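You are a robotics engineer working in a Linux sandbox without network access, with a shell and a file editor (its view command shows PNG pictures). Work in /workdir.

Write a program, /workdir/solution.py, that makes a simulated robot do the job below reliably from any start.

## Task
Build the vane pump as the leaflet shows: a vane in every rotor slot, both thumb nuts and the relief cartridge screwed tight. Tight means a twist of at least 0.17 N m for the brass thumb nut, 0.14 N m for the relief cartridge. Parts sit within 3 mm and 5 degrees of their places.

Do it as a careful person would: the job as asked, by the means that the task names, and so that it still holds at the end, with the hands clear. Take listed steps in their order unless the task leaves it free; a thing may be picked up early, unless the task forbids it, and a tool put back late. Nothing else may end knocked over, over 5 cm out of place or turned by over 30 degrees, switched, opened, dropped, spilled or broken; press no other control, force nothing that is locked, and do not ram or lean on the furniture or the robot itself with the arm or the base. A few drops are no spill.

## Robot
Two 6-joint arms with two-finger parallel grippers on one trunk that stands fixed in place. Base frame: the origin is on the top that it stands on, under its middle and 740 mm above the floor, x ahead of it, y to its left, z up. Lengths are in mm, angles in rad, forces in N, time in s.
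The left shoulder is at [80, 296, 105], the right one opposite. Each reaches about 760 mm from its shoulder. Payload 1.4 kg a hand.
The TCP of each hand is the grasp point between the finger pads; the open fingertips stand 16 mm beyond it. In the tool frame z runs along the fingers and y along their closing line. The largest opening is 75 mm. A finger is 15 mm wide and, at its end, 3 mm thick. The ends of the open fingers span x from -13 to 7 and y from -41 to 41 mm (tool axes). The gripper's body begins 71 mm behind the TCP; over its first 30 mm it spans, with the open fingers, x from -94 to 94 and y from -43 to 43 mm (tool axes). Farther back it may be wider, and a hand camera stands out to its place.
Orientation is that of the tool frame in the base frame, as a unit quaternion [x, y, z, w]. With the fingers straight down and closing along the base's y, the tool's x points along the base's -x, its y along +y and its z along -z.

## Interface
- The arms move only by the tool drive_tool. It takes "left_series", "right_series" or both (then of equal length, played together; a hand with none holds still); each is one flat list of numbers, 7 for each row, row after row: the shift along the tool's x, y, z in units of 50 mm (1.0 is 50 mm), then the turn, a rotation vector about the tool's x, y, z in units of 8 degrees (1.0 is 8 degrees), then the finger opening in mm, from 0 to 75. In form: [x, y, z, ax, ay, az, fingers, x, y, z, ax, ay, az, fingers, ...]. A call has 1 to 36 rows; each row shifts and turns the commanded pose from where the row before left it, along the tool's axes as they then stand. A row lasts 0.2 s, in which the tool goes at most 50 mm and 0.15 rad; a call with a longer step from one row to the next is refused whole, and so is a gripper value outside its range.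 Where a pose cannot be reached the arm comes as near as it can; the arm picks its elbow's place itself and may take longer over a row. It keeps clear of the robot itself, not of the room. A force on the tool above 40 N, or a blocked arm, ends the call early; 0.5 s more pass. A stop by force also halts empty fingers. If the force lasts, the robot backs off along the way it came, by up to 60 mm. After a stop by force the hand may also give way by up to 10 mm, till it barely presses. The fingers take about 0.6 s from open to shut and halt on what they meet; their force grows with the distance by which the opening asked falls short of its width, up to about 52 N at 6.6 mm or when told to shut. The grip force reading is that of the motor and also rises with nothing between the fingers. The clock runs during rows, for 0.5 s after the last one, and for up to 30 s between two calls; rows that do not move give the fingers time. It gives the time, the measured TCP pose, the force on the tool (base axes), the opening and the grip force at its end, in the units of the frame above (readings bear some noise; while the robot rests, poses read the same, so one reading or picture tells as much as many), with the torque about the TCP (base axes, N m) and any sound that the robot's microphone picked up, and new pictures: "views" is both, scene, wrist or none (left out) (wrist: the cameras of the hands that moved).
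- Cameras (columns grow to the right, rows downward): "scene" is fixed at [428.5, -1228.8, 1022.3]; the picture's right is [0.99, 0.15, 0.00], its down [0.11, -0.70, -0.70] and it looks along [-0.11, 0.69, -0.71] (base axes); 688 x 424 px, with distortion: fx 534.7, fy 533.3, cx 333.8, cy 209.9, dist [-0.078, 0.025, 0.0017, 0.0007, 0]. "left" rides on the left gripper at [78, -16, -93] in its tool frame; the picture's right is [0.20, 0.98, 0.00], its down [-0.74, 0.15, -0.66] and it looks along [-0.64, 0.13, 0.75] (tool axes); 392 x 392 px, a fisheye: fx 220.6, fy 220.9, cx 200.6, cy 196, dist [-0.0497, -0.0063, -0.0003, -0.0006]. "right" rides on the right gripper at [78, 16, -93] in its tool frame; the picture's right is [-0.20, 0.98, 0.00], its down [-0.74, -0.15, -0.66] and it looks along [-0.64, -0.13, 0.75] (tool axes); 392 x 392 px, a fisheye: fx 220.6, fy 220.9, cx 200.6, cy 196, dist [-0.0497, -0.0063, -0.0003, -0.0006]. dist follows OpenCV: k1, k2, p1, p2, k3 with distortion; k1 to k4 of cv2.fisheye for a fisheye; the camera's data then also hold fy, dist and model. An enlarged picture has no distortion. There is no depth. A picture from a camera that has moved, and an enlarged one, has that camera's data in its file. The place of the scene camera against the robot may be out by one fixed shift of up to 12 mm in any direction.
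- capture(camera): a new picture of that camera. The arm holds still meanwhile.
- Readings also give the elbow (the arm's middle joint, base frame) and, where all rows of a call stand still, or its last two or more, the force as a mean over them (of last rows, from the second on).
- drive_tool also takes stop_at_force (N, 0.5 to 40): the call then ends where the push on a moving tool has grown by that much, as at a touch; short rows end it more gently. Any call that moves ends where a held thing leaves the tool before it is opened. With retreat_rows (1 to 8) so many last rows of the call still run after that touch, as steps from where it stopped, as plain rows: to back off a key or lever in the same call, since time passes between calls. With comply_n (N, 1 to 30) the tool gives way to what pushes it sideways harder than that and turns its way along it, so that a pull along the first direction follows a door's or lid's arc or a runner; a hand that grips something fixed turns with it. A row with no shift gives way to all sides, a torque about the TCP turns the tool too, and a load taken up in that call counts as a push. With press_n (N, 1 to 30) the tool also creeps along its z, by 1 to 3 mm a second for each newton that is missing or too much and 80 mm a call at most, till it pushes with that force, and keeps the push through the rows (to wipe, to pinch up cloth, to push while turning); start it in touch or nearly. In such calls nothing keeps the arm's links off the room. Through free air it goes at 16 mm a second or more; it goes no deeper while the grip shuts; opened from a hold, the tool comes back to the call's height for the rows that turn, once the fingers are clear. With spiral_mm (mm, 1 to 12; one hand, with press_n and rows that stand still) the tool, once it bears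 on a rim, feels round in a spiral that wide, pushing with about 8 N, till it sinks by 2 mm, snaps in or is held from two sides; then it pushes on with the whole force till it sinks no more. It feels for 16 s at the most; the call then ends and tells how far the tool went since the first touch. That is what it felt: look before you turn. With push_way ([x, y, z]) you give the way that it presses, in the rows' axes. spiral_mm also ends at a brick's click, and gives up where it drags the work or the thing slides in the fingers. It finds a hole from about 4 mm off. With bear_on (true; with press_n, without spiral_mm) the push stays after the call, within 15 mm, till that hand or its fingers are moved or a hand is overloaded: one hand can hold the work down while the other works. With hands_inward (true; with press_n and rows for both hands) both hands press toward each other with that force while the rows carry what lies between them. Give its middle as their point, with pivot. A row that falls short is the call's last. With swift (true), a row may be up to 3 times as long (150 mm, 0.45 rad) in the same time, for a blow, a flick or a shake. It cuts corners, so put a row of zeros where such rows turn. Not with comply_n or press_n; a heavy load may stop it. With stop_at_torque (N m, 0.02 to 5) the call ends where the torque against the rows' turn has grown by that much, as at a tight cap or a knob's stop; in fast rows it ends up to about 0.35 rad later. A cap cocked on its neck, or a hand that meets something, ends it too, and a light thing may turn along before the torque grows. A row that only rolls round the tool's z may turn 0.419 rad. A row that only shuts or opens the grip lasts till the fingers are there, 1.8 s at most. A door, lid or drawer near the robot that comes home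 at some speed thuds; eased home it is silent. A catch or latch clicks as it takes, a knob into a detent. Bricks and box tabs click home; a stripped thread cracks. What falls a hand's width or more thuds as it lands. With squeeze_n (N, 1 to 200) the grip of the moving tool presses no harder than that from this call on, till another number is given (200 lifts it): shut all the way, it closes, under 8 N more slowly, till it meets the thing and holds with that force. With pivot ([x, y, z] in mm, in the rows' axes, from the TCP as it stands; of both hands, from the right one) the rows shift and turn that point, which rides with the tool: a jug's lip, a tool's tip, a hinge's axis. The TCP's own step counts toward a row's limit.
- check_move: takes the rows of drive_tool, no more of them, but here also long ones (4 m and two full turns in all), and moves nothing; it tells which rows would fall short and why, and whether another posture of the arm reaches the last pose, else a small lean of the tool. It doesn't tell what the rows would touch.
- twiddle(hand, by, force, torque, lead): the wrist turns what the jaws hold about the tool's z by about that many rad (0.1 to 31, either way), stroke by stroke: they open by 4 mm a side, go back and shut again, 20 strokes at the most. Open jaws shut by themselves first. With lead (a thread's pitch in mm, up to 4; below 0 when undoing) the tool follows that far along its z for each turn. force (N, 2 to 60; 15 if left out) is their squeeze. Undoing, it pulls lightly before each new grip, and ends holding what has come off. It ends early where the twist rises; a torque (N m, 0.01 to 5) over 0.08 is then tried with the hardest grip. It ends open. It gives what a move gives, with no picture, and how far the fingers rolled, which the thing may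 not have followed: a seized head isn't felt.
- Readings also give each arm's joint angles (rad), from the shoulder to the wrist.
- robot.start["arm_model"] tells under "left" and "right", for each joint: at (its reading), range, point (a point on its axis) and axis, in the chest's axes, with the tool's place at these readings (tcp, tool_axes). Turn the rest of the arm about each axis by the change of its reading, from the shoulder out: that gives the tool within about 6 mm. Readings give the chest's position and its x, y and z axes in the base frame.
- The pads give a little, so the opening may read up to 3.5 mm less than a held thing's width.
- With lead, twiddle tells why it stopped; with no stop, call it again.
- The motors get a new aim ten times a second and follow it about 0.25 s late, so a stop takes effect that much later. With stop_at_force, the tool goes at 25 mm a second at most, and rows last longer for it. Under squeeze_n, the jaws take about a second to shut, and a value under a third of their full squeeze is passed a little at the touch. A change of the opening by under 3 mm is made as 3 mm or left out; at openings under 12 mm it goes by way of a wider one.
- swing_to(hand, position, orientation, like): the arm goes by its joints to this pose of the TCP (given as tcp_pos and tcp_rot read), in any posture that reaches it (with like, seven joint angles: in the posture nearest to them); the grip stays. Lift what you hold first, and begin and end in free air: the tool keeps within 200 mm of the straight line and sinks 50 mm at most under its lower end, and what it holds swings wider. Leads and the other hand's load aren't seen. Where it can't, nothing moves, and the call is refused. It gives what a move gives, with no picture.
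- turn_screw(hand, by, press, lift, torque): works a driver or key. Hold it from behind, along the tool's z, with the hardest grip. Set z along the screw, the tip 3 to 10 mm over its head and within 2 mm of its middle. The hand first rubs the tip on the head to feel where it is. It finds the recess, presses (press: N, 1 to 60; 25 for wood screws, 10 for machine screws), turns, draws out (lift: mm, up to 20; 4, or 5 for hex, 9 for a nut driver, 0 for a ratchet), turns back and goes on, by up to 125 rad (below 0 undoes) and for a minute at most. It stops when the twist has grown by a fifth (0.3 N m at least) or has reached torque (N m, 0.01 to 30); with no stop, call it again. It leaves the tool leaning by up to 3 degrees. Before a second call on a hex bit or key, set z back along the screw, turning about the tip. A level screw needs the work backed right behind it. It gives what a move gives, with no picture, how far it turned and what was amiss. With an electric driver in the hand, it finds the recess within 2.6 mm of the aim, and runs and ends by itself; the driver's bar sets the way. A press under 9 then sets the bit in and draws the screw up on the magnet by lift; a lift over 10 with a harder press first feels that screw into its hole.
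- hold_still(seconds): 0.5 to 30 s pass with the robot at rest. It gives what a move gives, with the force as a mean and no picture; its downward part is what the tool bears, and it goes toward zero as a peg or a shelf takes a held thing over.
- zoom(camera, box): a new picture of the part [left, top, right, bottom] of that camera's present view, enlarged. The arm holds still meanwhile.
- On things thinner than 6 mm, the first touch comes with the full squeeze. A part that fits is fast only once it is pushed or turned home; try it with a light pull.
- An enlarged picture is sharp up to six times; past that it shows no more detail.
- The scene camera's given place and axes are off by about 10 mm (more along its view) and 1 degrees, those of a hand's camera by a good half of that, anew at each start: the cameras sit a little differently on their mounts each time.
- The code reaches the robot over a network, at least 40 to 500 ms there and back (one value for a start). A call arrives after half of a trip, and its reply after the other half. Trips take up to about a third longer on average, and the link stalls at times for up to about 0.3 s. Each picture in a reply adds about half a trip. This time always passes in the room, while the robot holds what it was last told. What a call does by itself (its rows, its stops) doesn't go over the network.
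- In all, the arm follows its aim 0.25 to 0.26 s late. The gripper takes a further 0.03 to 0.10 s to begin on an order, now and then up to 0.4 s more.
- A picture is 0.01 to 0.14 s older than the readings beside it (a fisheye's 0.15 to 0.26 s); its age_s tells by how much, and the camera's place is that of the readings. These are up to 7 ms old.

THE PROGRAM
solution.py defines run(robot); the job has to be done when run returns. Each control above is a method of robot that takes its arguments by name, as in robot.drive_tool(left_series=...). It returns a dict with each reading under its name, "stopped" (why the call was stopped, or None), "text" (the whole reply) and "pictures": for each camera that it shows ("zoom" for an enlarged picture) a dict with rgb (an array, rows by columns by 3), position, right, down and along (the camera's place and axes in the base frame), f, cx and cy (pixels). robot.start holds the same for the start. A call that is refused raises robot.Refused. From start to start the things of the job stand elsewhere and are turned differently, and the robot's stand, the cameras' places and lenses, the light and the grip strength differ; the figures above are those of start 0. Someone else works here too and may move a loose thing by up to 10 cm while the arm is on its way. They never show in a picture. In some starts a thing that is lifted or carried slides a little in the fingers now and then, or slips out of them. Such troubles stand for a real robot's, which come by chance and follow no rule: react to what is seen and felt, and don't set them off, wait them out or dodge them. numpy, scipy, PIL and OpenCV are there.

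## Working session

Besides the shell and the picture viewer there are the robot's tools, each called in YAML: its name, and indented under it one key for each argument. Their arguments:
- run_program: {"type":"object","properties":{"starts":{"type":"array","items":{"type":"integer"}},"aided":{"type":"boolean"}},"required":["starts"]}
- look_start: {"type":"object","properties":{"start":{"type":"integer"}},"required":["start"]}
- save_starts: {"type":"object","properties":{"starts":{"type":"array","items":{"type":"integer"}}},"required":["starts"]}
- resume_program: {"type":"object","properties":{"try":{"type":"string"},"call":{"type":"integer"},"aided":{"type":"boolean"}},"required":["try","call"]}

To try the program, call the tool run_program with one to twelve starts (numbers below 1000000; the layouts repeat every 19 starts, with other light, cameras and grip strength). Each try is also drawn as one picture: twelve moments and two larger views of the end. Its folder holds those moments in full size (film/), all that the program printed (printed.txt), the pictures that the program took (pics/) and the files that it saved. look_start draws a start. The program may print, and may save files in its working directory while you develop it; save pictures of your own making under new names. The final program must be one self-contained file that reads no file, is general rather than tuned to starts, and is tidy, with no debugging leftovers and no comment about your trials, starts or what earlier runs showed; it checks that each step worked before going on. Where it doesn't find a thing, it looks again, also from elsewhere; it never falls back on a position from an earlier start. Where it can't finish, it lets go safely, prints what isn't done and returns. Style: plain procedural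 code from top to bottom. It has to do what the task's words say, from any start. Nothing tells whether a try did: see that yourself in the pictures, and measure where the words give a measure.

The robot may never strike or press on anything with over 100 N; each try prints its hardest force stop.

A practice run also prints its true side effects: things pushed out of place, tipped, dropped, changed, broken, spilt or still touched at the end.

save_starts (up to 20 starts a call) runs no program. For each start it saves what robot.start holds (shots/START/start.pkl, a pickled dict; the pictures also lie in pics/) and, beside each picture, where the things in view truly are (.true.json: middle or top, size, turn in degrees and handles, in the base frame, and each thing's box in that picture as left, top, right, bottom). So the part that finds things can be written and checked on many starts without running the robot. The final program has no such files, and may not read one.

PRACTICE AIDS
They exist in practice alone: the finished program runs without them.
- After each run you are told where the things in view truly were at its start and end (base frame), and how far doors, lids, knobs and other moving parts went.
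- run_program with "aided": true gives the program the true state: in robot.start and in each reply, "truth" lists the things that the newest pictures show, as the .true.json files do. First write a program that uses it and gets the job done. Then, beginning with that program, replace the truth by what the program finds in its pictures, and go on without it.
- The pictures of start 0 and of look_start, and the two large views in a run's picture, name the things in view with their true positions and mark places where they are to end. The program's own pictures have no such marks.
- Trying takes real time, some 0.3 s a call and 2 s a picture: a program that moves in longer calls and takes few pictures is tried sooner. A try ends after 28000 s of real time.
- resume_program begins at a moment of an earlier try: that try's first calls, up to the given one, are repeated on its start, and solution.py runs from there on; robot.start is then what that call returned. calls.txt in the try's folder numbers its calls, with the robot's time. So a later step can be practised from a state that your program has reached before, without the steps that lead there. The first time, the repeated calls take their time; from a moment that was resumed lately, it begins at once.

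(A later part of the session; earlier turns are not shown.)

View /workdir/v/a.png

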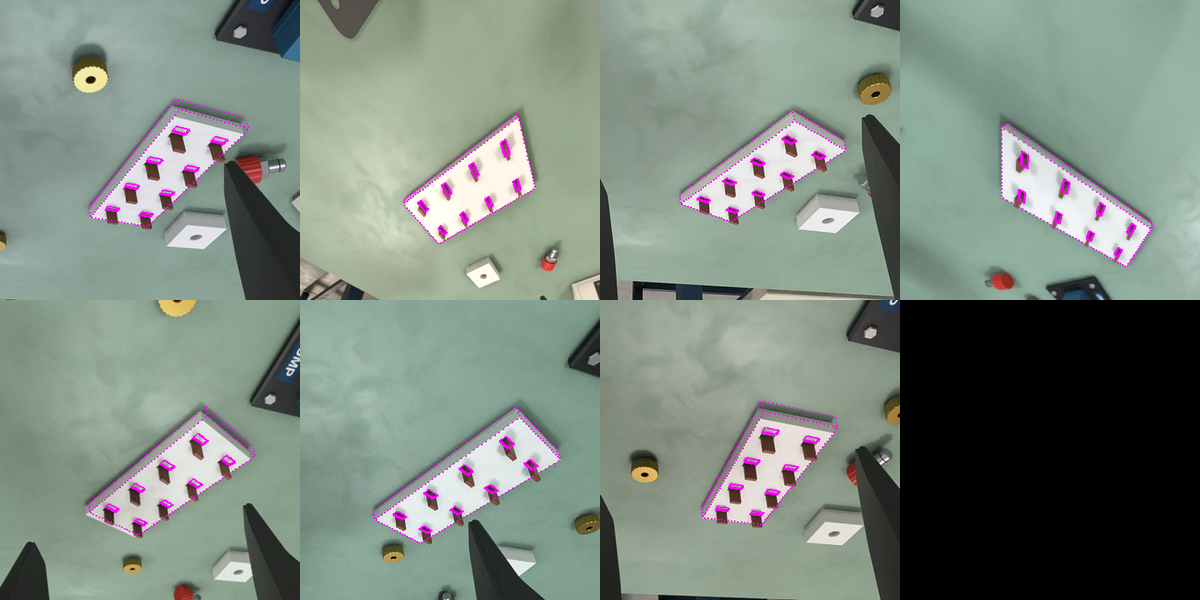

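```bash
cd /workdir; ls; ls src dev; wc -l src/*.py; cat src/a_geo.py src/b_shapes.py
```

```text
dev
mont.py
pics
runs
shots
solution.py
src
start0
v
dev:
__pycache__
cart.pkl
dv.py
fing.pkl
fing2.pkl
kin.pkl
leaf.pkl
lib0.py
nut.pkl
ortho.py
pl.pkl
pumpobs.pkl
pumpobs2.pkl
pumpobs3.pkl
pumpobs4.pkl
run.py
t1.py
t10.py
t11.py
t12.py
t13.py
t14.py
t15.py
t16.py
t17.py
t18.py
t19.py
t2.py
t20.py
t21.py
t22.py
t23.py
t24.py
t25.py
t26.py
t3.py
t4.py
t5.py
t6.py
t7.py
t8.py
t9.py
truth.py

src:
a_geo.py
b_shapes.py
c_vision.py
d_arm.py
e_plan.py
f_look.py
g_find.py
h_hand.py
i_job.py
j_screw.py
  211 src/a_geo.py
  165 src/b_shapes.py
  181 src/c_vision.py
  152 src/d_arm.py
  242 src/e_plan.py
  258 src/f_look.py
  177 src/g_find.py
  190 src/h_hand.py
  122 src/i_job.py
   95 src/j_screw.py
 1793 total
import os

os.environ.setdefault('OPENBLAS_NUM_THREADS', '1')

from itertools import islice, product
from math import cos, sin
from types import SimpleNamespace as Record

import cv2
import numpy as np
from numpy.linalg import inv, norm
from scipy.optimize import linear_sum_assignment
from scipy.spatial import ConvexHull, cKDTree
from scipy.spatial.transform import Rotation

cv2.setNumThreads(1)
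PI = np.pi
DEG = PI / 180
UP = np.array([0., 0., 1.])


# ---------------------------------------------------------------- poses

def pose(p=(0, 0, 0), turn=(0, 0, 0)):
    """A 4 x 4 pose from a place and a rotation vector."""
    T = np.eye(4)
    T[:3, :3] = cv2.Rodrigues(np.array(turn, float))[0]
    T[:3, 3] = p
    return T


def shift(x=0., y=0., z=0.):
    return np.array([[1, 0, 0, x], [0, 1, 0, y], [0, 0, 1, z], [0, 0, 0, 1.]])


def rot_x(a):
    return np.array([[1, 0, 0, 0], [0, cos(a), -sin(a), 0], [0, sin(a), cos(a), 0], [0, 0, 0, 1.]])


def rot_y(a):
    return np.array([[cos(a), 0, sin(a), 0], [0, 1, 0, 0], [-sin(a), 0, cos(a), 0], [0, 0, 0, 1.]])


def rot_z(a):
    return np.array([[cos(a), -sin(a), 0, 0], [sin(a), cos(a), 0, 0], [0, 0, 1, 0], [0, 0, 0, 1.]])


def twist(T):
    """The six numbers (place, rotation vector) that pose() makes T from."""
    R = T[:3, :3]
    w = np.array([R[2, 1] - R[1, 2], R[0, 2] - R[2, 0], R[1, 0] - R[0, 1]]) / 2
    s, c = norm(w), (np.trace(R) - 1) / 2
    if c < 0 and s < 1e-3:
        return np.r_[T[:3, 3], cv2.Rodrigues(R)[0].ravel()]
    return np.r_[T[:3, 3], w * (np.arctan2(s, c) / s if s > 1e-12 else 1)]


def moved(T, points):
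    return np.asarray(points, float) @ T[:3, :3].T + T[:3, 3]


def yaw_of(T):
    return np.arctan2(T[1, 0] - T[0, 1], T[0, 0] + T[1, 1])


def tilt_of(T):
    return np.arccos(np.clip(T[2, 2], -1, 1))


def wrap(a, period=2 * PI):
    return (a + period / 2) % period - period / 2


def unit(v):
    return v / (norm(v, axis=-1, keepdims=True) + 1e-12)


def blend(A, B, s):
    """The pose at the share s of the straight way from A to B."""
    d = twist(inv(A) @ B) * s
    return A @ pose(d[:3], d[3:])


# ---------------------------------------------------------------- shapes
# A shape is a list of convex solids and a table of short pieces of its edges. A row of the table
# holds the piece's middle, the way to its end, the normals of the two faces that meet there, a flag
# for a crease (other edges show only where they are the outline), and how deep in a hole it lies.

def edge_rows(a, b, n1, n2, crease, step, sunk=0.):
    n = max(1, int(round(norm(b - a) / step)))
    points = a + (b - a) * ((np.arange(n) + 0.5) / n)[:, None]
    return np.c_[points, np.tile(np.r_[(b - a) / (2 * n), n1, n2, crease, sunk], (n, 1))]


def solid(*levels, step=2.):
    """The convex solid round some (outline, height) levels."""
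    points = np.vstack([np.c_[outline, np.full(len(outline), z)] for outline, z in levels])
    hull = ConvexHull(points)
    planes, rows = hull.equations, []
    for i, k in product(range(len(planes)), range(3)):
        j = hull.neighbors[i, k]
        flat = planes[i, :3] @ planes[j, :3]
        if j > i and flat < 0.9999:
            a, b = points[np.delete(hull.simplices[i], k)]
            rows.append(edge_rows(a, b, planes[i, :3], planes[j, :3], flat < 0.8, step))
    planes = planes[np.unique(planes.round(3) + 0., axis=0, return_index=True)[1]]
    return Record(solids=[(planes, points[hull.vertices])], edges=np.vstack(rows))


def mark(outline, z, normal=UP, step=2.):
    """A closed line on a face: a hole's rim or a print."""
    points = np.c_[outline, np.full(len(outline), z)]
    rows = [edge_rows(a, b, normal, normal, 1, step) for a, b in zip(points, np.roll(points, 1, 0))]
    return Record(solids=[], edges=np.vstack(rows))


def hole(rim, foot, z, depth, step=2.):
    """A hole in the level z whose bevel runs from the outline rim down to the outline foot."""
    points, rows = np.c_[foot, np.full(len(foot), z - depth)], []
    for a, b in zip(points, np.roll(points, -1, 0)):
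        normal = unit(unit(np.cross(UP, b - a)) + 0.8 * UP)
        rows.append(edge_rows(a, b, normal, normal, 1, step, depth))
    return joined(mark(rim, z, step=step), Record(solids=[], edges=np.vstack(rows)))


def unmarked(shape):
    """The shape as something that only hides what lies behind it."""
    return Record(solids=shape.solids, edges=shape.edges[:0])


def placed(T, shape):
    R, e = T[:3, :3], shape.edges
    edges = np.c_[moved(T, e[:, :3]), e[:, 3:6] @ R.T, e[:, 6:9] @ R.T, e[:, 9:12] @ R.T, e[:, 12:]]
    back = inv(T)
    return Record(solids=[(planes @ back, moved(T, corners)) for planes, corners in shape.solids], edges=edges)


def joined(*shapes):
    return Record(solids=[s for shape in shapes for s in shape.solids],
                  edges=np.vstack([np.zeros((0, 14))] + [shape.edges for shape in shapes]))


def corners_of(shape):
    return np.vstack([corners for _, corners in shape.solids])


def circle(r, n=24, x=0., y=0., phase=0.):
    a = phase + np.arange(n) * 2 * PI / n
    return np.c_[x + r * np.cos(a), y + r * np.sin(a)]


def rectangle(length, width, x=0., y=0.):
    return np.array([[1, 1], [-1, 1], [-1, -1], [1, -1]]) * [length / 2, width / 2] + [x, y]


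def bevelled(outline, z0, z1, bevel, step=2.):
    """A prism with bevelled top and bottom edges; outline(inset) gives its outline."""
    return solid((outline(bevel), z0), (outline(0), z0 + bevel), (outline(0), z1 - bevel), (outline(bevel), z1),
                 step=step)


def capped(outline, z0, z1, bevel, step=2.):
    """A prism with a bevelled top edge."""
    return solid((outline(0), z0), (outline(0), z1 - bevel), (outline(bevel), z1), step=step)


def prism(outline, z0, z1, step=2.):
    return solid((outline, z0), (outline, z1), step=step)


def knurled(tips, valleys, teeth, z0, z1, bevel, step=2.):
    """A toothed wheel with bevelled ends; its solid is the core inside the teeth."""
    star = circle(1, 2 * teeth)
    radii = np.tile([tips, valleys], teeth)[:, None]
    rings = np.array([np.c_[star * (radii - inset), np.full(len(star), z)]
                      for inset, z in ((bevel, z0), (0, z0 + bevel), (0, z1 - bevel), (bevel, z1))])
    ahead = np.roll(rings, -1, 1)
    sides = unit(np.cross(ahead[:-1] - rings[:-1], rings[1:] - rings[:-1]))
    faces = [np.tile(-UP, (len(star), 1)), *sides, np.tile(UP, (len(star), 1))]
    rows = [edge_rows(rings[k, i], ahead[k, i], faces[k][i], faces[k + 1][i], 1, step)
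            for k, i in product(range(4), range(len(star)))]
    rows += [edge_rows(rings[1, i], rings[2, i], sides[1, i - 1], sides[1, i], 1, step) for i in range(0, len(star), 2)]
    core = bevelled(lambda i: circle(valleys - 0.03 - i, teeth, phase=PI / teeth), z0, z1, bevel)
    return Record(solids=core.solids, edges=np.vstack(rows))


def band(radius, z):
    """A line round a shaft."""
    points = np.c_[circle(radius + 0.05), np.full(24, z)]
    rows = [edge_rows(a, b, *[unit((a + b) * [1, 1, 0])] * 2, 1, 9) for a, b in zip(points, np.roll(points, 1, 0))]
    return Record(solids=[], edges=np.vstack(rows))


def hidden(eye, points, solids, slack=0.3):
    """Which points are hidden from the eye by one of the solids."""
    span = norm(eye - points, axis=1)
    way = (eye - points) / span[:, None]
    out = np.zeros(len(points), bool)
    for planes, corners in solids:
        middle = corners.mean(0)
        radius = norm(corners - middle, axis=1).max()
        along = ((middle - points) * way).sum(1)
        near = np.flatnonzero(~out & (along > -radius)
                              & (((middle - points) ** 2).sum(1) - along ** 2 < radius ** 2))
        if len(near):
            rate = way[near] @ planes[:, :3].T
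            t = -(points[near] @ planes[:, :3].T + planes[:, 3] + 0.02) / np.where(abs(rate) < 1e-9, 1e-9, rate)
            enter = np.where(rate < -1e-9, t, 0).max(1).clip(0)
            leave = np.minimum(np.where(rate >= -1e-9, t, np.inf).min(1), span[near])
            out[near] = leave - enter > slack
    return out


# ---------------------------------------------------------------- the things of the job
# The pump's frame lies on the table under the shaft, with x toward the relief port. A loose part's
# frame is in the middle of its underside as it is fitted, with x along its long side.

STUD_X, PORT_X = 40., 92.1
BODY_TOP, PORT_TOP, SHAFT_TOP, STUD_TOP = 44., 33.5, 74.2, 95.6
PLATE_TOP = BODY_TOP + 8
RING_TOP = PLATE_TOP + 24
COVER_TOP = RING_TOP + 12
POCKETS = list(product((-60, -20, 20, 60), (-20, 20)))
IN_POCKET = [shift(x, y, 4) @ rot_z(PI / 2) for x, y in POCKETS]


def lozenge(grow):
    """The outline that body, plate, ring and cover share, grown by so much."""
    a = np.array([13.5, 41, 66]) * DEG
    r = np.array([10.6, 10.7, 10.9]) + grow
    quarter = np.r_[np.c_[STUD_X + r * np.cos(a), r * np.sin(a)], circle(30 + grow, 32, phase=PI / 32)[5:8]]
    return np.vstack([quarter * signs for signs in product((1, -1), repeat=2)])


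def stud_holes(z):
    return joined(*[hole(circle(4.47, 16, x), circle(3.48, 16, x), z, 1) for x in (-STUD_X, STUD_X)])


def pump_shape():
    base = 8.05
    bits = [bevelled(lambda i: rectangle(200.2 - 2 * i, 100.2 - 2 * i, 25), 0, 8, 1.7, 3),
            capped(lambda i: lozenge(4.2 - i), base, BODY_TOP, 1.5),
            capped(lambda i: circle(6.85 - i), BODY_TOP + 0.05, 51.5, 0.6),
            capped(lambda i: rectangle(9.05 - 2 * i, 9.05 - 2 * i), BODY_TOP, SHAFT_TOP, 1.24),
            capped(lambda i: rectangle(36.2 - 2 * i, 28 - 2 * i, 58), base, 29.8, 3),
            prism(rectangle(34, 36, PORT_X), base, PORT_TOP),
            hole(circle(7.68, 24, PORT_X), circle(6.55, 24, PORT_X), PORT_TOP, 1.15),
            mark(rectangle(70.1, 14.05, 62.15, -38.1), base)]
    for side in (-1, 1):
        bits.append(capped(lambda i: circle(3 - i, 16, side * STUD_X), BODY_TOP + 0.05, STUD_TOP, 1))
        bits += [prism(circle(4.5, 6, 25 + end * 88.3, side * 39.2), base, 10.1) for end in (-1, 1)]
        plug = joined(prism(circle(12.1, 6, phase=PI / 6), 28, 42.25), capped(lambda i: circle(8.95 - i), 42.3, 49.15, 0.9))
        bits.append(placed(pose((0, 0, 24.85), (-side * PI / 2, 0, 0)), plug))
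    return joined(*bits)


def plate_shape():
    bits = [bevelled(lambda i: lozenge(-i), 0, 8, 0.45), stud_holes(8),
            hole(circle(8.8, 16, phase=PI / 16), circle(7.8, 16, phase=PI / 16), 8, 1)]
    for k in range(4):
        a = (45 + 90 * k + np.linspace(-24, 24, 5)) * DEG
        arc = np.c_[np.cos(a), np.sin(a)]
        bits.append(mark(np.r_[15.47 * arc, 19.5 * arc[::-1]], 8))
    return joined(*bits)


def ring_shape():
    bore = circle(1, 36)
    return joined(capped(lambda i: lozenge(-i), 0, 24, 0.5), stud_holes(24),
                  hole(bore * [26.5, 23.1], bore * [25.5, 22.1], 24, 1))


def cover_shape():
    sleeves = [mark(circle(r / np.cos(PI / 12), 12, x, phase=PI / 12), 12.05)
               for r in (5, 6) for x in (-STUD_X, STUD_X)]
    return joined(prism(lozenge(0), 0, 12), *sleeves)


def rotor_shape():
    def land(inset):
        half, r = 2.29 + inset, 21 - inset
        a = np.linspace(-1, 1, 4) * (PI / 8 - np.arcsin(half / r))
        return np.r_[[[half / sin(PI / 8), 0]], r * np.c_[np.cos(a), np.sin(a)]]

    hub = capped(lambda i: circle((9 - i) / cos(PI / 8), 8, phase=PI / 8), 0, 24, 0.82, 1.5)
    shape = joined(hub, *[placed(rot_z((k + 0.5) * PI / 4), capped(land, 0, 24, 0.82, 1.5)) for k in range(8)])
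    shape.edges = shape.edges[shape.edges[:, 2] > 0.5]
    return shape


def vane_shape():
    return bevelled(lambda i: np.r_[rectangle(11 - 2 * i, 3), rectangle(10, 4 - 2 * i)], 0, 24, 0.5, 1.5)


def holder_shape():
    pockets = [hole(rectangle(6.4, 13.6, x, y), rectangle(4.8, 12, x, y), 12, 0.8, 1.5) for x, y in POCKETS]
    return joined(prism(rectangle(160, 70), 0, 12, 4), *pockets)


def block_shape():
    return joined(prism(rectangle(50, 50), 0, 18, 3), mark(circle(7.5), 18))


def nut_shape():
    return joined(knurled(12.5, 11.84, 24, 2.94, 13, 0.34), unmarked(prism(circle(6), 0, 2.9)),
                  hole(circle(3.79, 16), circle(3.35, 16), 13.05, 0.44))


def cartridge_shape():
    return joined(bevelled(lambda i: circle(6 - i), 0, 19, 1.23), band(5.95, 5.52), band(5.95, 6.53),
                  unmarked(prism(circle(10), 16, 24)), knurled(13, 12.27, 20, 23.94, 41.94, 0.5))


def leaflet_shape():
    """The frame is in the middle of the sheet's lower edge, with x to the reader's right."""
    prints = [mark(rectangle(137, 68, 100.5, 46), 0.05, step=10), mark(rectangle(400, 88, 0, 227), 0.05, step=14)]
    sheet = joined(prism(rectangle(420, 302, 0, 151), -2, 0, 10), *prints)
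    return joined(placed(rot_x(60.8 * DEG), sheet), prism(rectangle(420, 200, 0, 101), 0, 2, 10))


# Cuts through a finger: z, x of the front, y of the pad, y of the outer face, x of the back.
FINGER = np.array([(16, 5.3, 0, 2.2, -5.7), (14.44, 5.1, 0, 3.12, -7.5), (1.85, 5.05, 0.05, 5.37, -18.8),
                   (-11.47, 5.3, 0.84, 7.6, -30.9), (-40, 5.5, 2.25, 19.36, -53.8), (-64, 5.5, 3, 25, -75)])


def fingers_shape(opening):
    """Both fingers in the tool frame; only their outlines count as edges."""
    bits = []
    for side, k in product((-1, 1), range(len(FINGER) - 1)):
        bit = solid(*[((np.array([[front, pad], [front, outer], [back, pad + 1], [back, pad]]) + [0, opening / 2])
                       * [1, side], z) for z, front, pad, outer, back in FINGER[k:k + 2]], step=1.5)
        e = bit.edges
        e[:, 12] = 0
        bit.edges = e[((abs(e[:, 5]) > 1e-3) | (e[:, 2] > 15)) & (e[:, 2] > -40)]
        bits.append(bit)
    return joined(*bits)


def kind_of(name, shape, period=2 * PI, **more):
    """A kind of thing. It looks the same after a turn by period; blocks are the corners of its bulk."""
    return Record(**{**dict(name=name, shape=shape, period=period, blocks=[corners_of(shape)], drop=0., rest=0.,
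                            spins=[np.eye(4)], upright=None, turned=np.eye(4), makeshift=(),
                            radius=norm(corners_of(shape)[:, :2], axis=1).max()), **more})


def lying(kind, turned, **more):
    """The same kind of thing on its side; turned takes it there."""
    shape = placed(turned, kind.shape)
    return kind_of(kind.name, shape, upright=kind, turned=turned, weight=kind.weight, drop=kind.drop,
                   rest=-corners_of(shape)[:, 2].min(), **more)


PUMP = kind_of('pump body', pump_shape())
PUMP.blocks = [corners for _, corners in PUMP.shape.solids if corners[:, 2].max() > 11 or np.ptp(corners[:, 0]) > 50]
LEAFLET = kind_of('leaflet', leaflet_shape())
HOLDER = kind_of('vane holder', holder_shape(), PI)
BLOCK = kind_of('cartridge holder', block_shape(), PI / 2)
# A part weighs weight (N). It is gripped with the fingertips at the height tip of its frame, closing
# along its y turned by one of turns, where it is width wide. spins are turns that shift its teeth.
# makeshift are further grips (place along x, turn, width) that only serve to bring it nearer.
FLANKS = np.array([0, 11.25, -11.25, 22.5, -22.5, 180, 191.25, 168.75, 202.5, 157.5]) * DEG
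OFF_MIDDLE = [(x, turn, 60) for x in (-14, 14) for turn in np.array([0, 28, -28, 180, 208, 152]) * DEG]
LOBES = [(x, turn, 80 - 1.2 * abs(x)) for x in (-40, -28, 28, 40) for turn in FLANKS]
ASKEW = [(0, turn * DEG, 31) for turn in (22, -22, 202, 158)] + [(-12, turn * DEG, 44) for turn in (75, 90, 105, -75, -90, -105)]
PLATE = kind_of('port plate', plate_shape(), PI, weight=2.4, tip=2., turns=FLANKS, width=60, makeshift=OFF_MIDDLE)
ROTOR = kind_of('rotor', rotor_shape(), PI / 4, weight=1.8, tip=8., turns=(np.arange(8) + 0.5) * PI / 4, width=42)
RING = kind_of('cam ring', ring_shape(), PI, weight=3.7, tip=7., turns=FLANKS, width=60, makeshift=OFF_MIDDLE)
VANE = kind_of('vane', vane_shape(), PI, weight=0., tip=15., turns=(0, PI), width=4, drop=13.)
COVER = kind_of('cover', cover_shape(), PI, weight=0.6, tip=3., turns=FLANKS, width=60,
                makeshift=OFF_MIDDLE + LOBES)
NUT = kind_of('thumb nut', nut_shape(), PI / 12, weight=0.4, tip=3.5, turns=np.arange(12) * PI / 6, width=25,
              spins=[rot_z(a * DEG) for a in (0, 5, -5)], tight=0.17)
CARTRIDGE = kind_of('relief cartridge', cartridge_shape(), PI / 10, weight=0.8, tip=28., turns=np.arange(10) * PI / 5,
                    width=26, spins=[rot_z(a * DEG) for a in (0, 6, -6)], tight=0.14)
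LYING_CARTRIDGE = lying(CARTRIDGE, rot_y(PI / 2) @ shift(0, 0, -33), tip=-7., turns=(0, PI), width=26,
                        spins=[rot_x(a * DEG) for a in (0, 6, -6)], makeshift=ASKEW)
```

```bash
cd /workdir; cat src/c_vision.py src/d_arm.py
```

```text
# ---------------------------------------------------------------- fitting shapes to pictures
# A view is an enlarged picture (which has no distortion) with the pose of its camera.

def make_view(picture, camera):
    rgb = np.asarray(picture['rgb'])[..., :3]
    return Record(rgb=rgb, T=camera, f=picture['f'], centre=np.array([picture['cx'], picture['cy']]), edges=None)


def slopes(rgb):
    """How steeply the colour changes at each pixel, and in which direction."""
    smooth = cv2.GaussianBlur(np.asarray(rgb, np.float32), (0, 0), 0.7)
    gx, gy = (cv2.Scharr(smooth, cv2.CV_32F, dx, 1 - dx, scale=1 / 32) for dx in (1, 0))
    xx, xy, yy = (gx * gx).sum(2), (gx * gy).sum(2), (gy * gy).sum(2)
    return np.sqrt(np.hypot(xx - yy, 2 * xy)), 0.5 * np.arctan2(2 * xy, xx - yy)


def project(view, points):
    d = (points - view.T[:3, 3]) @ view.T[:3, :3]
    return view.centre + view.f * d[..., :2] / np.maximum(d[..., 2:], 1e-3)


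def in_picture(view, uv, margin=2):
    return ((uv > margin) & (uv < np.array(view.rgb.shape[1::-1]) - 1 - margin)).all(-1)


def sample(image, uv):
    """The image's values at a list or a grid of places."""
    uv = np.asarray(uv, np.float32)
    if uv.ndim == 2:
        grid = np.resize(uv, (len(uv) // 1000 + 1, 1000, 2))
        return sample(image, grid).reshape(-1, *image.shape[2:])[:len(uv)]
    return cv2.remap(image, uv[..., 0], uv[..., 1], cv2.INTER_LINEAR, borderMode=cv2.BORDER_REPLICATE)


def seen_edges(eye, shape, T, screens=()):
    """The rows of the shape's edge table that show to the eye when the shape is at T."""
    back = inv(T)
    e = shape.edges
    to_eye = unit(moved(back, eye) - e[:, :3])
    a, b = (to_eye * e[:, 6:9]).sum(1), (to_eye * e[:, 9:12]).sum(1)
    e = e[(a * b < 0) | ((e[:, 12] > 0) & (a > 0.08) & (b > 0.08))]
    e = e[~hidden(moved(back, eye), e[:, :3] + 3 * e[:, 13:] * unit(moved(back, eye) - e[:, :3]), shape.solids)]
    return e[~hidden(eye, moved(T, e[:, :3]), [s for screen in screens for s in screen.solids])]


def picture_edges(view):
    """The edge points of the picture, with their normals and how clear each is (0 to 1)."""
    if view.edges is None:
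        size, angle = slopes(view.rgb)
        grain = max(2., 3 * np.percentile(size[::3, ::3], 35))
        j, i = np.nonzero((size > grain) & (size > 0.3 * cv2.dilate(size, np.ones((5, 5)))))
        uv, normals = np.c_[i, j].astype(float), np.c_[np.cos(angle[j, i]), np.sin(angle[j, i])]
        left, right = (sample(size, (uv + s * normals)) for s in (-1, 1))
        mid = size[j, i]
        peak = (mid > left) & (mid >= right) & in_picture(view, uv)
        uv += normals * (0.5 * (left - right) / np.minimum(left + right - 2 * mid, -1e-6))[:, None]
        clear = (mid[peak] - 0.8 * grain) / (mid[peak] + 0.8 * grain)
        view.edges = Record(uv=uv[peak], normals=normals[peak], clear=clear, tree=cKDTree(uv[peak]))
    return view.edges


def pair_edges(view, rows, T, reach):
    """Pairs the edge rows of a shape at T with the picture's edge points within reach pixels."""
    points = moved(T, rows[:, :3])
    uv = project(view, points)
    along = project(view, points + rows[:, 3:6] @ T[:3, :3].T) - uv
    half = norm(along, axis=1)
    across = unit(along[:, ::-1] * [1, -1])
    edges = picture_edges(view)
    lists = edges.tree.query_ball_point(uv, np.hypot(half, reach))
    i = np.repeat(np.arange(len(uv)), [len(near) for near in lists])
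    j = np.concatenate([[], *lists]).astype(int)
    d = edges.uv[j] - uv[i]
    agree = (edges.normals[j] * across[i]).sum(1) ** 2
    keep = (abs((d * along[i]).sum(1)) <= half[i] ** 2) & (agree > 0.8)
    i, j, d, agree = i[keep], j[keep], d[keep], agree[keep]
    to_camera = inv(view.T) @ T
    c = moved(to_camera, rows[:, :3])
    pull = np.c_[across, -(across * c[:, :2]).sum(1) / c[:, 2]] * view.f / c[:, 2:] @ to_camera[:3, :3]
    return Record(J=np.c_[pull, np.cross(rows[:, :3], pull)], length=2 * half, row=i, point=j,
                  offset=(d * across[i]).sum(1), clear=edges.clear[j] * np.minimum(1, 8 * (agree - 0.8)))


def pair_weights(pairs, moves, width):
    """How much each pair counts once the rows have moved across themselves by so many pixels."""
    near = np.exp(-0.5 * ((pairs.offset - moves[pairs.row]) / width) ** 2)
    weights = pairs.clear * near / (np.bincount(pairs.point, near)[pairs.point] + 0.15)
    claimed = np.bincount(pairs.row, weights, len(moves))
    return weights / np.maximum(claimed / (pairs.length + 0.5), 1)[pairs.row]


def fit(sights, T, spread, widths=(5, 3, 2, 1.3, 0.9, 0.7), anchor=None):
    """Moves a thing from T till its edges lie on those of the pictures.

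    A sight is a view, the thing's shape in it, and the shapes that may hide it there.
    spread is how far (mm and rad, in the shape's axes) it may plausibly be from the anchor, or
    from T. The result holds the pose and its covariance, the length in pixels of the edges that
    should show, and the share of them that was found.
    """
    anchor = T if anchor is None else anchor
    prior = np.diag(1 / np.asarray(spread, float) ** 2)
    result = Record(T=T, score=0., length=0., cov=inv(prior))
    for width in widths:
        paired = []
        for view, shape, screens in sights:
            rows = seen_edges(view.T[:3, 3], shape, T, screens)
            rows = rows[in_picture(view, project(view, moved(T, rows[:, :3])))]
            if len(rows):
                paired.append(pair_edges(view, rows, T, 3 * width + 1))
        if not paired:
            return result
        length = sum(pairs.length.sum() for pairs in paired)
        noise = width ** 2 * max(5., length / 150)
        away, step = twist(inv(anchor) @ T), np.zeros(6)
        for _ in range(6):
            info, push = prior, -prior @ away
            for pairs in paired:
                weights = pair_weights(pairs, pairs.J @ step, width) / noise
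                info = info + (pairs.J.T * np.bincount(pairs.row, weights, len(pairs.J))) @ pairs.J
                push = push + pairs.J.T @ np.bincount(pairs.row, weights * pairs.offset, len(pairs.J))
            step = np.linalg.solve(info, push)
        T = T @ pose(step[:3], step[3:])
        found = sum(pair_weights(pairs, pairs.J @ step, 0.6).sum() for pairs in paired)
        result = Record(T=T, score=found / length, length=length, cov=inv(info))
    return result


def top_view(view, centre, half, z, grain):
    """The picture as seen from above on the level z, and which of its pixels are real."""
    ticks = np.arange(-int(half / grain), int(half / grain) + 1) * grain
    x, y = np.meshgrid(centre[0] + ticks, centre[1] + ticks)
    uv = project(view, np.dstack([x, y, np.full_like(x, z)]))
    shrink = grain * view.f / norm(view.T[:3, 3] - [*centre[:2], z])
    rgb = cv2.GaussianBlur(view.rgb, (0, 0), 0.35 * shrink) if shrink > 1.5 else view.rgb
    return sample(rgb, uv.clip(-9, 2000)), in_picture(view, uv)


def direction_maps(rgb, real):
    """For each of 12 directions, how clearly an edge of that direction runs near each pixel."""
    size, angle = slopes(rgb)
    ridge = size > 0.75 * cv2.dilate(size, np.ones((3, 3)))
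    clear = np.maximum(size - 1.5, 0) * ridge * real
    clear = clear / (clear + 6)
    maps = []
    for k in range(12):
        m = (clear * np.cos(angle - k * PI / 12) ** 12).astype(np.float32)
        m = cv2.GaussianBlur(cv2.dilate(m, np.ones((2, 2)), anchor=(k % 2, k % 2)), (0, 0), 0.9)
        maps.append(m - 0.5 * cv2.blur(m, (15, 15)))
    return maps


def search(view, shape, T, radius, turns, grain, screens=(), keep=3):
    """The best poses for the shape within radius of T, level with it and turned by one of turns."""
    eye = view.T[:3, 3]
    corners = moved(T, corners_of(shape))
    z = corners[:, 2].mean()
    layouts = []
    for turn in turns:
        U = pose(T[:3, 3], (0, 0, turn)) @ shift(*-T[:3, 3]) @ T
        rows = seen_edges(eye, shape, U, screens)
        rows = rows[::len(rows) // 250 + 1]
        ends = [moved(U, rows[:, :3] + s * rows[:, 3:6]) - eye for s in (0, 0.1)]
        a, b = (eye[:2] + e[:, :2] * (z - eye[2]) / np.minimum(e[:, 2:], -1) for e in ends)
        directions = np.round(np.arctan2((a - b)[:, 0], (b - a)[:, 1]) / (PI / 12)).astype(int) % 12
        layouts.append((U, np.round((a - T[:2, 3]) / grain).astype(int).clip(-300, 300), directions))
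    r = int(radius / grain) + 1
    n = r + max(abs(cells).max(initial=0) for _, cells, _ in layouts) + 1
    maps = direction_maps(*top_view(view, T[:2, 3], (n + 0.5) * grain, z, grain))
    scores = np.zeros((len(layouts), 2 * r + 1, 2 * r + 1), np.float32)
    for score, (_, cells, directions) in zip(scores, layouts):
        for (i, j), k in zip(cells + n - r, directions):
            score += maps[k][j:j + 2 * r + 1, i:i + 2 * r + 1]
        score /= max(len(cells), 1)
    best = []
    for _ in range(keep):
        k, j, i = np.unravel_index(scores.argmax(), scores.shape)
        best.append((scores[k, j, i], shift((i - r) * grain, (j - r) * grain) @ layouts[k][0]))
        scores[max(k - 2, 0):k + 3, max(j - 4, 0):j + 5, max(i - 4, 0):i + 5] = -1
    return best


# ---------------------------------------------------------------- the arms
# Joints, from the shoulder out: swing, shoulder, elbow, wrist pitch, wrist yaw, roll.

LOWEST = np.array([-2.5, -1.5, 0.32, -1.5, -1.5, -2.02])
HIGHEST = np.array([2.5, 2.0, 3.0, 1.505, 1.5, 2.02])
AXES = (2, 1, 1, 1, 0, 2)
UPPER_ARM, FOREARM, WRIST, HAND = 264., (245., 60.), 74., np.array([44., 0., 166.3])
FRICTION = np.array([5.5, 15.5, 12.5, 8.5, 9.5, 10.5]) / 1000  # how far a joint trails its command
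BACKLASH = np.array([2.7, 1., 0.1, 1.1, 2., 2.2]) / 1000
STIFFNESS = np.array([80., 80., 80., 10., 10., 10.]) * 1000  # N mm / rad
DOWN = rot_y(PI)

world = Record()


class Trouble(Exception):
    """A step did not work."""


def link_poses(arm, q):
    """The frames of the six joints, and last that of the tool."""
    frames = [shift(*arm.base) @ rot_z(q[0])]
    frames.append(frames[-1] @ shift(20) @ rot_y(q[1]))
    frames.append(frames[-1] @ shift(0, 0, UPPER_ARM) @ rot_y(q[2] - PI / 2))
    frames.append(frames[-1] @ shift(FOREARM[0], 0, FOREARM[1]) @ rot_y(q[3] - PI / 2))
    frames.append(frames[-1] @ shift(0, 0, -WRIST) @ rot_x(q[4]))
    frames.append(frames[-1] @ rot_z(q[5]))
    return frames + [frames[-1] @ DOWN @ shift(*HAND)]


def tool_pose(arm, q):
    return link_poses(arm, q)[-1]


def joints_for(arm, T):
    """The joint angles that put the tool at T; not numbers where the arm is too short."""
    w = T[:3, 3] - T[:3, :3] @ HAND - arm.base
    swing = np.arctan2(w[1], w[0])
    M = rot_z(-swing) @ T @ DOWN
    pitch = np.arctan2(M[0, 2], M[2, 2])
    out, up = np.hypot(w[0], w[1]) - 20 + WRIST * sin(pitch), w[2] + WRIST * cos(pitch)
    fore = np.hypot(*FOREARM)
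    bend = (out ** 2 + up ** 2 - UPPER_ARM ** 2 - fore ** 2) / (2 * UPPER_ARM * fore)
    if abs(bend) > 1:
        return np.full(6, np.nan)
    bend = np.arccos(bend)
    shoulder = np.arctan2(out, up) - np.arctan2(fore * sin(bend), UPPER_ARM + fore * cos(bend))
    elbow = bend + np.arctan2(FOREARM[1], FOREARM[0])
    return np.array([swing, shoulder, elbow, pitch + PI - shoulder - elbow,
                     -np.arcsin(np.clip(M[1, 2], -1, 1)), np.arctan2(M[1, 0], M[1, 1])])


def joint_torques(frames, point, force, first=0):
    """What a force at a point of the arm, beyond joint number first, does to the joints up to it."""
    levers = np.array([point - F[:3, 3] for F in frames[:6]])
    axes = np.array([F[:3, k] for F, k in zip(frames, AXES)])
    return (np.cross(levers, force) * axes).sum(1) * (np.arange(6) <= first)


def joint_errors(arm, q, belief=None):
    """How far the true joint angles lie from those read: six offsets, and sag under the arm's weight."""
    errors = (world.belief if belief is None else belief)[arm.slots]
    frames = link_poses(arm, q)
    weights = [(1, (frames[1] + frames[2])[:3, 3] / 2, 12), (2, (frames[2] + frames[3])[:3, 3] / 2, 10),
               (4, frames[4][:3, 3], 9), (5, moved(frames[6], (-30, 0, -100)), 9)]
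    load = sum(joint_torques(frames, point, -weight * UP, joint) for joint, point, weight in weights) / 1000
    return errors[:6] + load * [0, errors[6], errors[7], errors[8], errors[8], 0]


def true_joints(arm, belief=None):
    return arm.read - arm.play + joint_errors(arm, arm.read, belief)


def hand_pose(arm, belief=None):
    return tool_pose(arm, true_joints(arm, belief))


def slack(arm, q):
    """How far the true angles q are from the nearest stop of a joint; below zero beyond it."""
    if np.isnan(q[0]):
        return -1.
    errors = world.belief[arm.slots]
    read = q - errors[:6] - np.array([0, 8, 0, 0, 0, 0]) * errors[6] - np.array([0, 0, 5.6, 0, 0, 0]) * errors[7]
    return min((read - LOWEST).min(), (HIGHEST - read).min(), (q - LOWEST).min() + 0.015, (HIGHEST - q).min() + 0.015)


def camera_pose(picture):
    axes = np.c_[picture['right'], picture['down'], picture['along']]
    return pose(picture['position'], Rotation.from_matrix(axes).as_rotvec())


def read_joints(arm, reply):
    """The joint angles of a reply, refined by the place of the tool that comes with them."""
    j = reply[arm.name + '_joint angles']
    T = tool_pose(arm, [-arm.side * j[0], j[1], j[3], j[4], arm.side * (j[5] - PI / 2), arm.side * j[6]])
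    T[:3, 3] += 0.7 * (reply[arm.name + '_tcp_pos'] - T[:3, 3])
    return joints_for(arm, T)


def take_reading(reply):
    world.reply = reply
    for arm in world.arms:
        q = read_joints(arm, reply)
        arm.play = np.clip(arm.play + q - arm.read, -BACKLASH, BACKLASH)
        arm.read, arm.width = q, reply[arm.name + '_width']
    return reply


def new_arm(name, side, start):
    arm = Record(name=name, side=side, base=np.round(start['chest position']) + [60, 300 * side, 0], grip=75.,
                 held=None, doubt=25., lessons=[], play=np.zeros(6), bias=np.zeros(6), friction=FRICTION.copy(), heading=np.zeros(6),
                 lens=start['pictures'][name], slots=slice(3, 12) if side > 0 else slice(12, 21))
    arm.read = arm.aim = read_joints(arm, start)
    arm.mount = inv(tool_pose(arm, arm.read)) @ camera_pose(arm.lens)
    return arm


def send(arm, aims, grip=None, **options):
    """Commands these joint angles one after another, in as many rows as it takes."""
    arm.grip = arm.grip if grip is None else float(np.clip(grip, 0, 75))
    rows, T = [], tool_pose(arm, arm.aim)
    for aim in aims:
        aim = np.clip(aim, LOWEST - 0.025, HIGHEST + 0.025)
        d = twist(inv(T) @ tool_pose(arm, aim))
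        n = int(max(norm(d[:3]) / 42, norm(d[3:]) / 0.13)) + 1
        for k in range(1, n + 1):
            U = tool_pose(arm, arm.aim + (aim - arm.aim) * k / n)
            d = twist(inv(T) @ U)
            rows.append([*d[:3] / 50, *d[3:] / (8 * DEG), arm.grip])
            T = U
        arm.aim = aim
    for k in range(0, len(rows), 36):
        series = {arm.name + '_series': [round(float(x), 7) for row in rows[k:k + 36] for x in row]}
        reply = take_reading(world.robot.drive_tool(**series, **options))
        if reply['stopped']:
            anchor(arm)
            raise Trouble('the %s arm was stopped: %s' % (arm.name, reply['stopped']))
    return reply


def anchor(arm):
    """Sets the command to where the arm is, for the robot changes it at a stop and in its own motions."""
    arm.aim = arm.read.clip(LOWEST, HIGHEST)
    T = tool_pose(arm, arm.aim)
    try:
        world.robot.swing_to(hand=arm.name, position=T[:3, 3].tolist(), like=world.reply[arm.name + '_joint angles'],
                             orientation=Rotation.from_matrix(T[:3, :3]).as_quat().tolist())
    except world.robot.Refused:
        pass
    take_reading(world.robot.hold_still(seconds=0.5))
```

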